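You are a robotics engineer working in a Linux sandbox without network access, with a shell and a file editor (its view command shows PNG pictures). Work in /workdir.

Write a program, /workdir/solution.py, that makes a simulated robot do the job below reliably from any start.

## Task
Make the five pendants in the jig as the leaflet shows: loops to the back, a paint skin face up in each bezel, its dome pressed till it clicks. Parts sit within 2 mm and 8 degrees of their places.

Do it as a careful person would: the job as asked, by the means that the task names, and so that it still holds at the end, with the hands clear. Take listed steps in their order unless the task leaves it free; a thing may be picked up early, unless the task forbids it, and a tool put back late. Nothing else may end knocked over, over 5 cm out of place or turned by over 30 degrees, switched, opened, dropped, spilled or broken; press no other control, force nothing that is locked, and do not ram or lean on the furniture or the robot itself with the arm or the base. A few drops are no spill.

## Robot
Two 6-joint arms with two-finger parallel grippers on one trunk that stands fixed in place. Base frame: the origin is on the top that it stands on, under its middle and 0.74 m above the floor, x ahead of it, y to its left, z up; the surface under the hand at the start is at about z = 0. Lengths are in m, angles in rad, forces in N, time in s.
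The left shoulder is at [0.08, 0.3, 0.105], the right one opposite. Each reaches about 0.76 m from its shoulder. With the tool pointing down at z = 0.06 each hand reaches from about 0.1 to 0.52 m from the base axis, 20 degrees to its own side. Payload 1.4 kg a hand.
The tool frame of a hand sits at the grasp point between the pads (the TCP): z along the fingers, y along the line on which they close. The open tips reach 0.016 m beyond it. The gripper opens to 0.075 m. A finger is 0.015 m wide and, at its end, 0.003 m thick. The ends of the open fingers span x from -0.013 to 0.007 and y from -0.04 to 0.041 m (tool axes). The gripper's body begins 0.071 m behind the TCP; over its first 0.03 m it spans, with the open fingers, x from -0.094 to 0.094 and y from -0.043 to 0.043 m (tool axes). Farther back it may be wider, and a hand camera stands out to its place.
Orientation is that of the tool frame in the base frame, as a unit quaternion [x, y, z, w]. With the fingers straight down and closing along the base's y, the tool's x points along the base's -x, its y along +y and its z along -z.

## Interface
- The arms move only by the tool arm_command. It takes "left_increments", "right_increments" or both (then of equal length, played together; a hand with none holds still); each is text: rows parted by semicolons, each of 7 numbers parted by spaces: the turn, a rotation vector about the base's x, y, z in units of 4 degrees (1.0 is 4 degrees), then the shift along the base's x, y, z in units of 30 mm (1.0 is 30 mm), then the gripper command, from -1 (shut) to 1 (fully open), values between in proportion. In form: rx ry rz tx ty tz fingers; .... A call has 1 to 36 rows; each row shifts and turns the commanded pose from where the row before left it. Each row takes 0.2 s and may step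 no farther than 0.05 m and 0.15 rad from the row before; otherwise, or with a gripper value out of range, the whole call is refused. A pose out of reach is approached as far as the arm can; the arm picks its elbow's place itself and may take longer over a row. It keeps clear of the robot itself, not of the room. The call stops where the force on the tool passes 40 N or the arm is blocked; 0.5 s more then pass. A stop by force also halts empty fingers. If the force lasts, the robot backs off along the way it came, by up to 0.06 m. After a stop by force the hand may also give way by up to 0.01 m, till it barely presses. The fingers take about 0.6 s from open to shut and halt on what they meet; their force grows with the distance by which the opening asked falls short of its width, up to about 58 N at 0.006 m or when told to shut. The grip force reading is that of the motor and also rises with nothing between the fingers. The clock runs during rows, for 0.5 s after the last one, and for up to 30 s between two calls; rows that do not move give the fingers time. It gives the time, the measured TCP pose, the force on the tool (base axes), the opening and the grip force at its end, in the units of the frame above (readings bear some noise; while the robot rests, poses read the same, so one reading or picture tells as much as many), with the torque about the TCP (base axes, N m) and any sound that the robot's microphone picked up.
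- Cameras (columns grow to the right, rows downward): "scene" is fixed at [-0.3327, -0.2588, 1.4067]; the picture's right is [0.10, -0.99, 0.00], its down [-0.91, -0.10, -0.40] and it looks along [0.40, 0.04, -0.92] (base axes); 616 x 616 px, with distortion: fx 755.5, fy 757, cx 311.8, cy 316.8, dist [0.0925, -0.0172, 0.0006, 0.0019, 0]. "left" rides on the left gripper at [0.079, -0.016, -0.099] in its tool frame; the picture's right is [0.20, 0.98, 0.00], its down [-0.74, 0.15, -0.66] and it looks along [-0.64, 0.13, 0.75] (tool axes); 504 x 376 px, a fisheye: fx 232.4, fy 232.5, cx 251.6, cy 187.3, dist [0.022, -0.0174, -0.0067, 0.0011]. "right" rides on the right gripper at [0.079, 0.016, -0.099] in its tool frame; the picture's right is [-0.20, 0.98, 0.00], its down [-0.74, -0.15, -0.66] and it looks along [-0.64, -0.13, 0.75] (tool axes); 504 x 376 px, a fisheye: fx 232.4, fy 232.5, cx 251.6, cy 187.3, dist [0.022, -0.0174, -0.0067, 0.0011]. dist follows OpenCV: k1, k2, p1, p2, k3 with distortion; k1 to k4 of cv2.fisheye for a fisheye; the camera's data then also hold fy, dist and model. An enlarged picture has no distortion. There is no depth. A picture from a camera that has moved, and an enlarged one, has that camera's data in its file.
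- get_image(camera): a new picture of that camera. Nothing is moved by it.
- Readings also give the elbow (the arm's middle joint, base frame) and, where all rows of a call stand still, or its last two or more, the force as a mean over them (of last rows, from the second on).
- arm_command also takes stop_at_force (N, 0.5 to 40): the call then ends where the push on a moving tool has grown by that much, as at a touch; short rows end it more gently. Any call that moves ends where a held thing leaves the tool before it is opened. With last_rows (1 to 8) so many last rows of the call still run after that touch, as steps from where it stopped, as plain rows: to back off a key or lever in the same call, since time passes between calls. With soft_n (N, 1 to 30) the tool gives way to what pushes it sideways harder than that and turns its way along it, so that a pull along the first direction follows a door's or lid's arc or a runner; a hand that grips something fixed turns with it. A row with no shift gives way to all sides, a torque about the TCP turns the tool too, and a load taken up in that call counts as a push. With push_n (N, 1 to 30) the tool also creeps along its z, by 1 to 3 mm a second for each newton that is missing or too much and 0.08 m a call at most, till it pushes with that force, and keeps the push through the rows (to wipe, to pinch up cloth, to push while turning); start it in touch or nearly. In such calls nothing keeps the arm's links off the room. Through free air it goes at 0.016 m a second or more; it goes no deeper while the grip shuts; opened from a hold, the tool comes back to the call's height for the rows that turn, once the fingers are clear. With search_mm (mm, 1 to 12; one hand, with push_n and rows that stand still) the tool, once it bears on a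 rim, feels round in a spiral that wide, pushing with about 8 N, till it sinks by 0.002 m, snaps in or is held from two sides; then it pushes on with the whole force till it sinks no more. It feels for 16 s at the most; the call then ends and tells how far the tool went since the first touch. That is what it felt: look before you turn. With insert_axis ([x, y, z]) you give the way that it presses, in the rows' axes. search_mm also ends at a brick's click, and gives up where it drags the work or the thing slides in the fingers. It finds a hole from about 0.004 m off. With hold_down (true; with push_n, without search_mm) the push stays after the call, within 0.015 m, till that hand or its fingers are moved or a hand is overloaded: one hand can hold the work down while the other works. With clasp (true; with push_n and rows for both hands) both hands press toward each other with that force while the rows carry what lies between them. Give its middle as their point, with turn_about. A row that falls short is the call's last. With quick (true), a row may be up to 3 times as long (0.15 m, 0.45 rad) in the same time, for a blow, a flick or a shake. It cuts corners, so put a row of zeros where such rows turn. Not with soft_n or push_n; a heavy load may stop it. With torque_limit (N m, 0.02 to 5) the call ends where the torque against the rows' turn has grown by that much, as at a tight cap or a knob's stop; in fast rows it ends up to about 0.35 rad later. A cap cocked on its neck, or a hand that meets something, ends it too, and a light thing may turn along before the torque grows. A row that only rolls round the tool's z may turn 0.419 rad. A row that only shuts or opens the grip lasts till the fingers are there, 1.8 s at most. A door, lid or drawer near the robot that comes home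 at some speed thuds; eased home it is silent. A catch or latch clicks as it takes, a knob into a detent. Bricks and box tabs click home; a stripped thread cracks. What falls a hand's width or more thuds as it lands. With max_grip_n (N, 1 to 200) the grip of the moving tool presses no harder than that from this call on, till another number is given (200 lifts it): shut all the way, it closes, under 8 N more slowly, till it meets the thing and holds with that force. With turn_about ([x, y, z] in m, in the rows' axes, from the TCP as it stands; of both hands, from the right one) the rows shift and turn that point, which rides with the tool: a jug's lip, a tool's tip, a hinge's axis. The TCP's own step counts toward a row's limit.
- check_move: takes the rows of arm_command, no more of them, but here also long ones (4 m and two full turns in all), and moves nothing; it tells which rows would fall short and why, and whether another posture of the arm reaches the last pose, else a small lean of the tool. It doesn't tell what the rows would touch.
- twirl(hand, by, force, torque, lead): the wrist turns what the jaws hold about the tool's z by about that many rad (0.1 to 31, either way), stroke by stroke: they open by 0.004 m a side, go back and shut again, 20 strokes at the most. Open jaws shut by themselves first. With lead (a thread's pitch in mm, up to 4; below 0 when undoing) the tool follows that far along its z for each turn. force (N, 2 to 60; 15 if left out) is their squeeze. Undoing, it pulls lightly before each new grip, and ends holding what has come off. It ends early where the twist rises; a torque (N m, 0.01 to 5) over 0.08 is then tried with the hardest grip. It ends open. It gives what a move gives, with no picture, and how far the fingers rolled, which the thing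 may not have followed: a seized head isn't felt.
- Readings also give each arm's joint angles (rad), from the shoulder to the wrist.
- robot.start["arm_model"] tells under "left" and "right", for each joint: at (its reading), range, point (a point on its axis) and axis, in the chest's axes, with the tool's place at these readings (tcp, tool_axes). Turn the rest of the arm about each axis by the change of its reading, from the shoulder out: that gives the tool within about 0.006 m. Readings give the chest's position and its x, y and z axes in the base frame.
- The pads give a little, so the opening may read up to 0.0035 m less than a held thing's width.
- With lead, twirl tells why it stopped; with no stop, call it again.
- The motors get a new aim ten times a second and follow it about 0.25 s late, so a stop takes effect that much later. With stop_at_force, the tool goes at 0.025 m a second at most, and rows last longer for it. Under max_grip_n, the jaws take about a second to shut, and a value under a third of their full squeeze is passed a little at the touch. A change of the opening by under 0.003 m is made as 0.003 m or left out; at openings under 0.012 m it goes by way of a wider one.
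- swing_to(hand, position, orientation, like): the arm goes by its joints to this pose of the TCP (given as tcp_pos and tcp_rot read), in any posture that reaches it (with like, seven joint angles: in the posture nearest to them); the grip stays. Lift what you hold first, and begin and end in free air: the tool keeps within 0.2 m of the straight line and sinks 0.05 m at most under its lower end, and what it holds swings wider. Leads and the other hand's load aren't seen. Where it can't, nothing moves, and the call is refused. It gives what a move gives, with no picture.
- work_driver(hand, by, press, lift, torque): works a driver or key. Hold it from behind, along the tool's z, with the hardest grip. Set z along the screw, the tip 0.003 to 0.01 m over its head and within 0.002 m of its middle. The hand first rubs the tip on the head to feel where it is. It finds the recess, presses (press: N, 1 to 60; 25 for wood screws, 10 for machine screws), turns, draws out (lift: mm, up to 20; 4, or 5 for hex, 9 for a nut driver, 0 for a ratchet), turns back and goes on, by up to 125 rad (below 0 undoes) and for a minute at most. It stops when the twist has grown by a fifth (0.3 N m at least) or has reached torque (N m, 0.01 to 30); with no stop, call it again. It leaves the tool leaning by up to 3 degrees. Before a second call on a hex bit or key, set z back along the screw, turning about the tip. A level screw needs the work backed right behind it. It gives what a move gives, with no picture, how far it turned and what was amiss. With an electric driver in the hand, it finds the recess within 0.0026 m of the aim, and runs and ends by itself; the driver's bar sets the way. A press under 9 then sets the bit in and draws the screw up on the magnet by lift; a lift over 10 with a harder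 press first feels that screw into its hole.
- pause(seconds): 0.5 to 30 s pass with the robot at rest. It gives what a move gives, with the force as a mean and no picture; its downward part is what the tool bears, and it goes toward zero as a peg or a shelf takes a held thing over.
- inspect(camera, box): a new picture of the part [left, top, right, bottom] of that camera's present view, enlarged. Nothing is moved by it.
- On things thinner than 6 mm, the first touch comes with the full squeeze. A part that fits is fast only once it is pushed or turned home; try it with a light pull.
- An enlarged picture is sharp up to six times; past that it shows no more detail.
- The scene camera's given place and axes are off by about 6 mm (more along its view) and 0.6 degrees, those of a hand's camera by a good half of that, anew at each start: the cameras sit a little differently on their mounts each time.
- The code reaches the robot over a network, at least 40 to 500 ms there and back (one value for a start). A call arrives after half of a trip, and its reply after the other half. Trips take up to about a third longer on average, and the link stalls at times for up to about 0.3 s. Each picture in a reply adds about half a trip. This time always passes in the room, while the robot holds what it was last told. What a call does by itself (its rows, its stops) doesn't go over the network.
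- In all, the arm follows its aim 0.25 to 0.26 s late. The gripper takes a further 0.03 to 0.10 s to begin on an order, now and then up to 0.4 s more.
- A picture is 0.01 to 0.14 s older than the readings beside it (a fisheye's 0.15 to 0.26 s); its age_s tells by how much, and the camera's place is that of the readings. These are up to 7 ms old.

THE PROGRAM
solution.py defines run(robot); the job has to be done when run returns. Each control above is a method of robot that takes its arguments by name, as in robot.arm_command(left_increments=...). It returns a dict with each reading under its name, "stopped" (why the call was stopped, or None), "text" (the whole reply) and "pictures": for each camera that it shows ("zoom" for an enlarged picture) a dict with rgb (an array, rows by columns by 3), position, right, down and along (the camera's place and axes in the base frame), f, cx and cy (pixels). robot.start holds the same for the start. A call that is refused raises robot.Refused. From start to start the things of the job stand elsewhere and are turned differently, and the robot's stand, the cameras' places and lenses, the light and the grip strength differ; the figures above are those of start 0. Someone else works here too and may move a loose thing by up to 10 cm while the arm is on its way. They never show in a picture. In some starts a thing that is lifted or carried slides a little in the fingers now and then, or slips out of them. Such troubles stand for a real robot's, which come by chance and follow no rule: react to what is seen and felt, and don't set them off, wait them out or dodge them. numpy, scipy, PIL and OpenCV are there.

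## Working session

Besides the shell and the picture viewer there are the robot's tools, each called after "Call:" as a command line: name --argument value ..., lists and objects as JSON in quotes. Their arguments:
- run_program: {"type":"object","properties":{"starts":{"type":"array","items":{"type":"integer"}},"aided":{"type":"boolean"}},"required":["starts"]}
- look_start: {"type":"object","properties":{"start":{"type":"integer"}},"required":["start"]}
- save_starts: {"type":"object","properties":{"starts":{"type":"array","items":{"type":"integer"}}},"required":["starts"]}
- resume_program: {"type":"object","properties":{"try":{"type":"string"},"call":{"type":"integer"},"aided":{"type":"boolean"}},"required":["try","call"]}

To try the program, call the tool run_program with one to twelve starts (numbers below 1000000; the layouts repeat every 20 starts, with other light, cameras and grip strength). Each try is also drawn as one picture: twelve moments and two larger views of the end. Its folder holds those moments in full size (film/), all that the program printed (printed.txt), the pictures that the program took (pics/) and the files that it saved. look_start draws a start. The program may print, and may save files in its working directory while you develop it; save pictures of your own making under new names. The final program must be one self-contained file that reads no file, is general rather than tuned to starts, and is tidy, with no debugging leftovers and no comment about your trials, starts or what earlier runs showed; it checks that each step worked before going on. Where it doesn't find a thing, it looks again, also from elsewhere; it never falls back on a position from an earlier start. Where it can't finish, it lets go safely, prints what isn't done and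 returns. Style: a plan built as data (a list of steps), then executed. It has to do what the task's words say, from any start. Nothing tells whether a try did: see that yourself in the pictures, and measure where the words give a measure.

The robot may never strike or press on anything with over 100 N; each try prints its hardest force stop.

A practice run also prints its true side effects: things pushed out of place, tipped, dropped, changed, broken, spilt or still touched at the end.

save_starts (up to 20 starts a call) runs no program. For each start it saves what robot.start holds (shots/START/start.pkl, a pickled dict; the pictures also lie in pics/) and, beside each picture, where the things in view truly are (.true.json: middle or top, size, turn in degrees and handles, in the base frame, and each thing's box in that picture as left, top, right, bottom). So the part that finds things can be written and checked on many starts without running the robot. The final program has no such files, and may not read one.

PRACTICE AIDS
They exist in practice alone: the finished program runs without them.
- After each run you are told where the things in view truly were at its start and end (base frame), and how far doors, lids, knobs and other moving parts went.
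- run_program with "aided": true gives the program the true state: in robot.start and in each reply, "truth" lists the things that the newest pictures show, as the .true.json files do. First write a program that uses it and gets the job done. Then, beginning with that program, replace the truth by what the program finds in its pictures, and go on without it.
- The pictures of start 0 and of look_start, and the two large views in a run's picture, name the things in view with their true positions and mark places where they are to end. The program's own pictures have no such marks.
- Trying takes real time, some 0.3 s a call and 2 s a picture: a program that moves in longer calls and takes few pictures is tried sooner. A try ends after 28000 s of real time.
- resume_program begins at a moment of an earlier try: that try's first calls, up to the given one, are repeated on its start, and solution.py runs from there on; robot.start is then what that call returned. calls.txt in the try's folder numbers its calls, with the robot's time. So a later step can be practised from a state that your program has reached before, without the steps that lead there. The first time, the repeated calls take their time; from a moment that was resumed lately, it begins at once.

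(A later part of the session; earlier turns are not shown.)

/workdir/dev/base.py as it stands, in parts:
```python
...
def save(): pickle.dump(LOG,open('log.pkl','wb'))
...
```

View /workdir/dev/a.png

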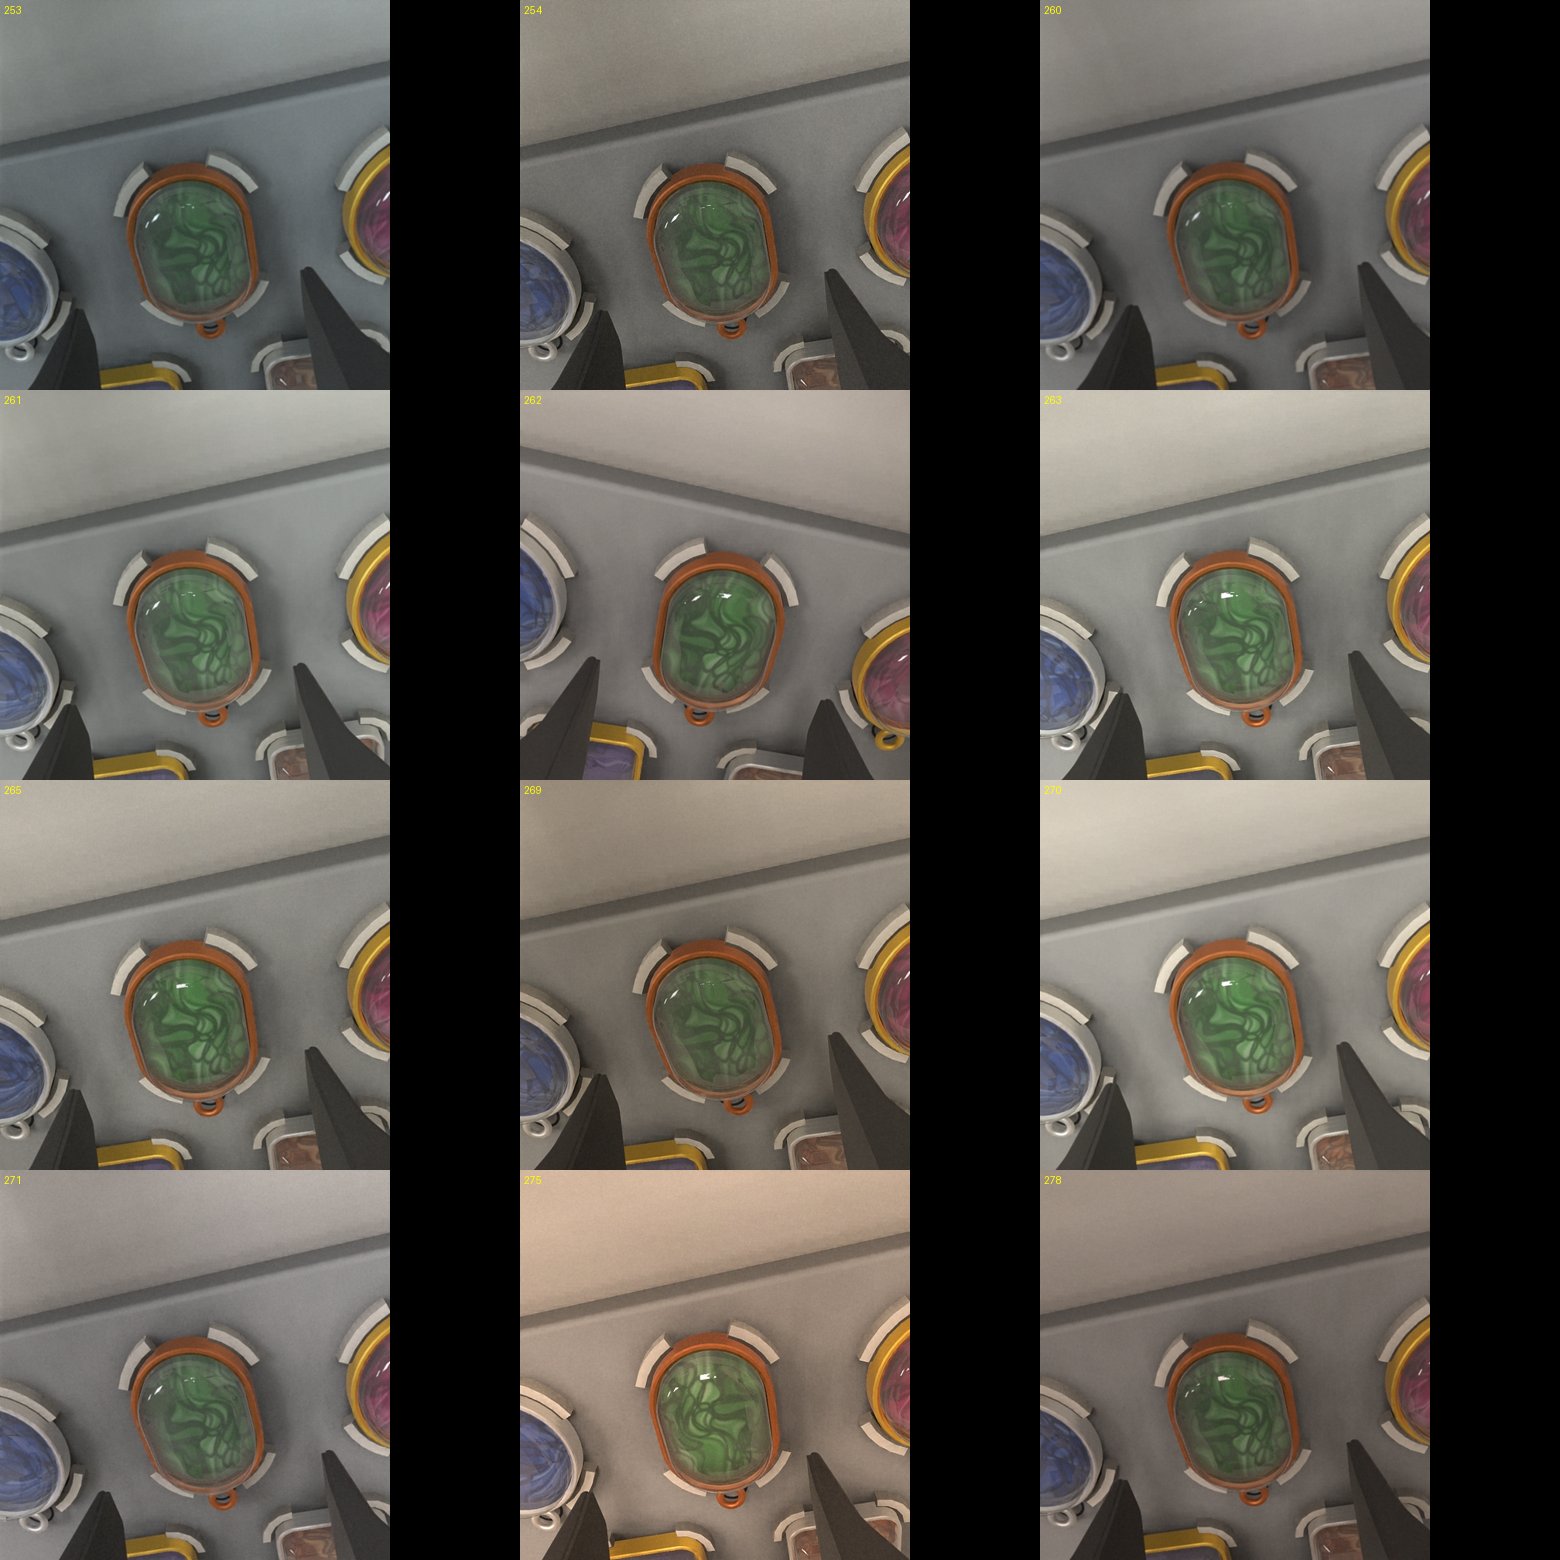

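```bash
cd /workdir && python3 -c "
import glob,os
from PIL import Image, ImageDraw
ds=sorted(glob.glob('runs/068_start*'))
W,H=420,420
M=Image.new('RGB',(W*4,H*3))
for i,d in enumerate(ds):
    ps=sorted(glob.glob(d+'/pics/*zoom.png'))[-4:]
    im=Image.open(ps[-2]).convert('RGB'); im.thumbnail((W,H))
    ImageDraw.Draw(im).text((4,4),d[-3:],fill=(255,255,0))
    M.paste(im,((i%4)*W,(i//4)*H))
M.save('dev/b.png')
"
```

```text
(no output)
```

View /workdir/dev/b.png

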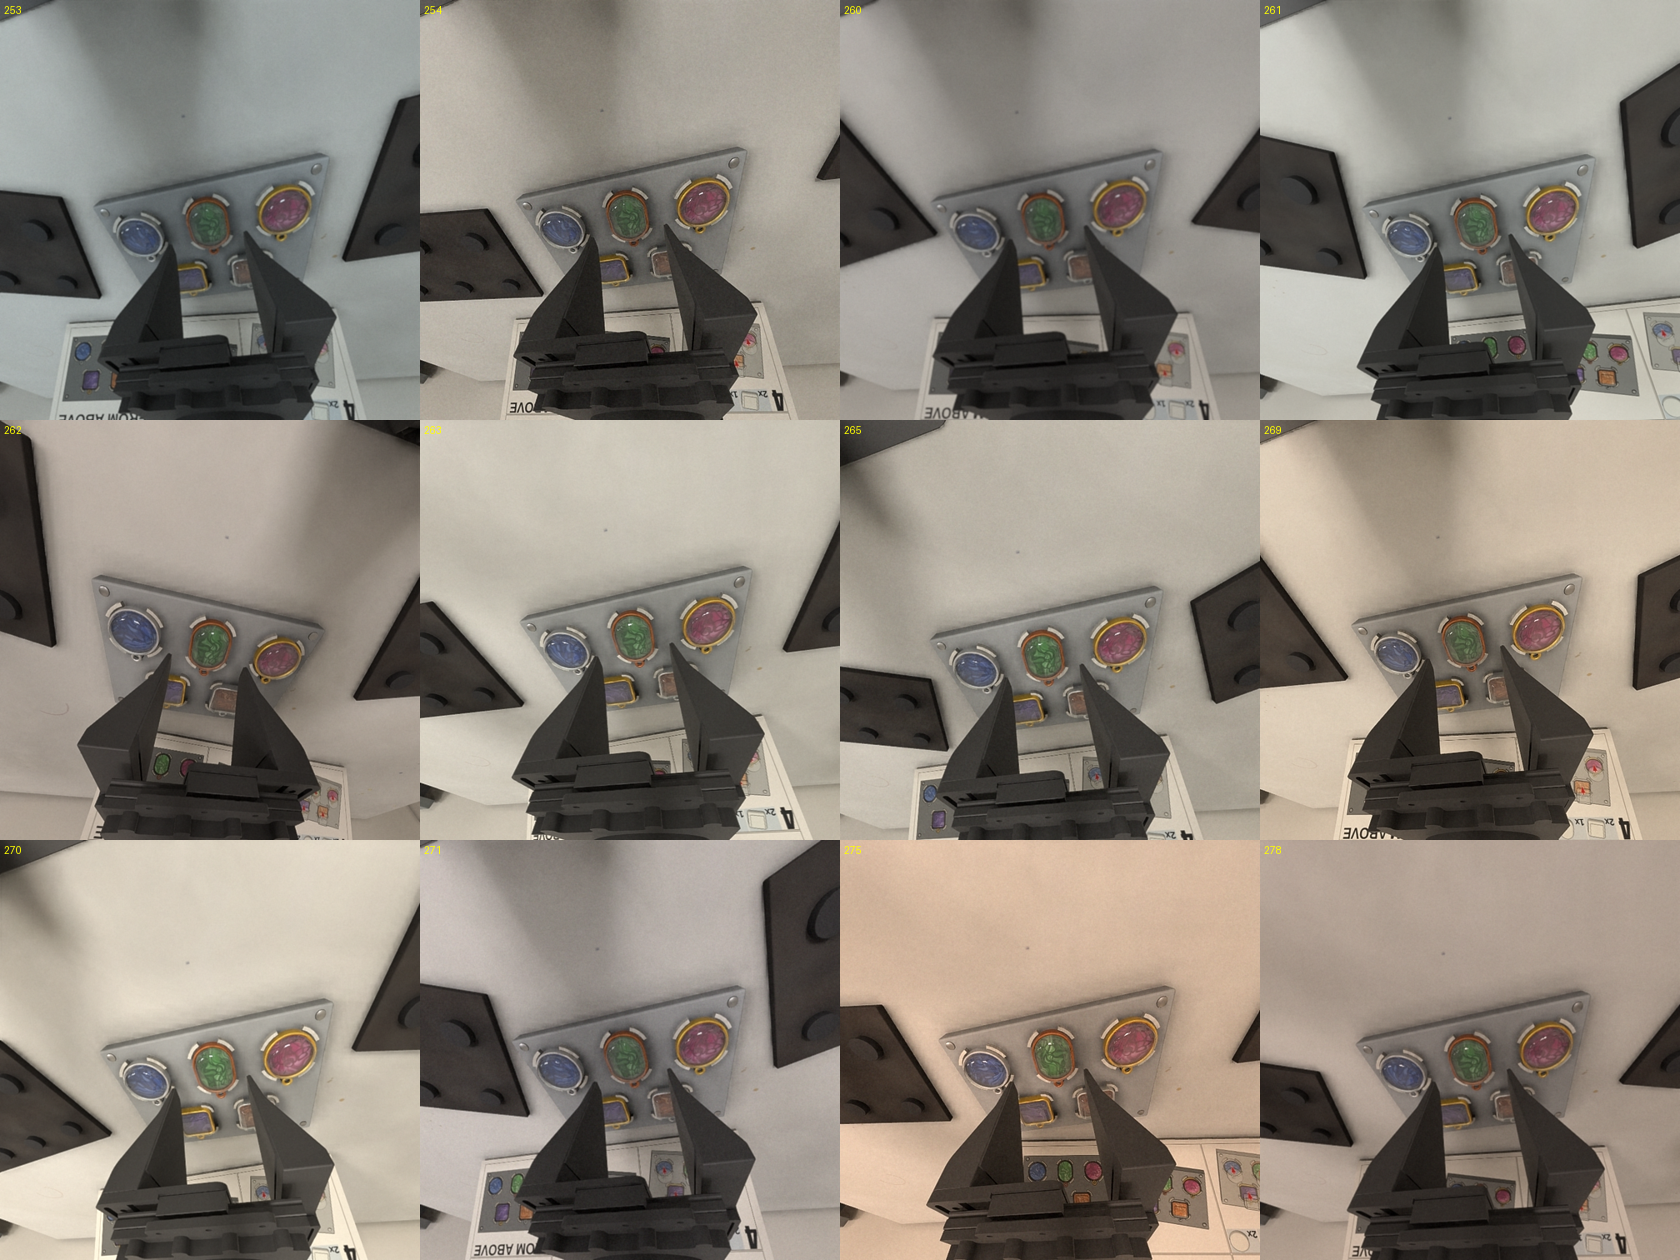

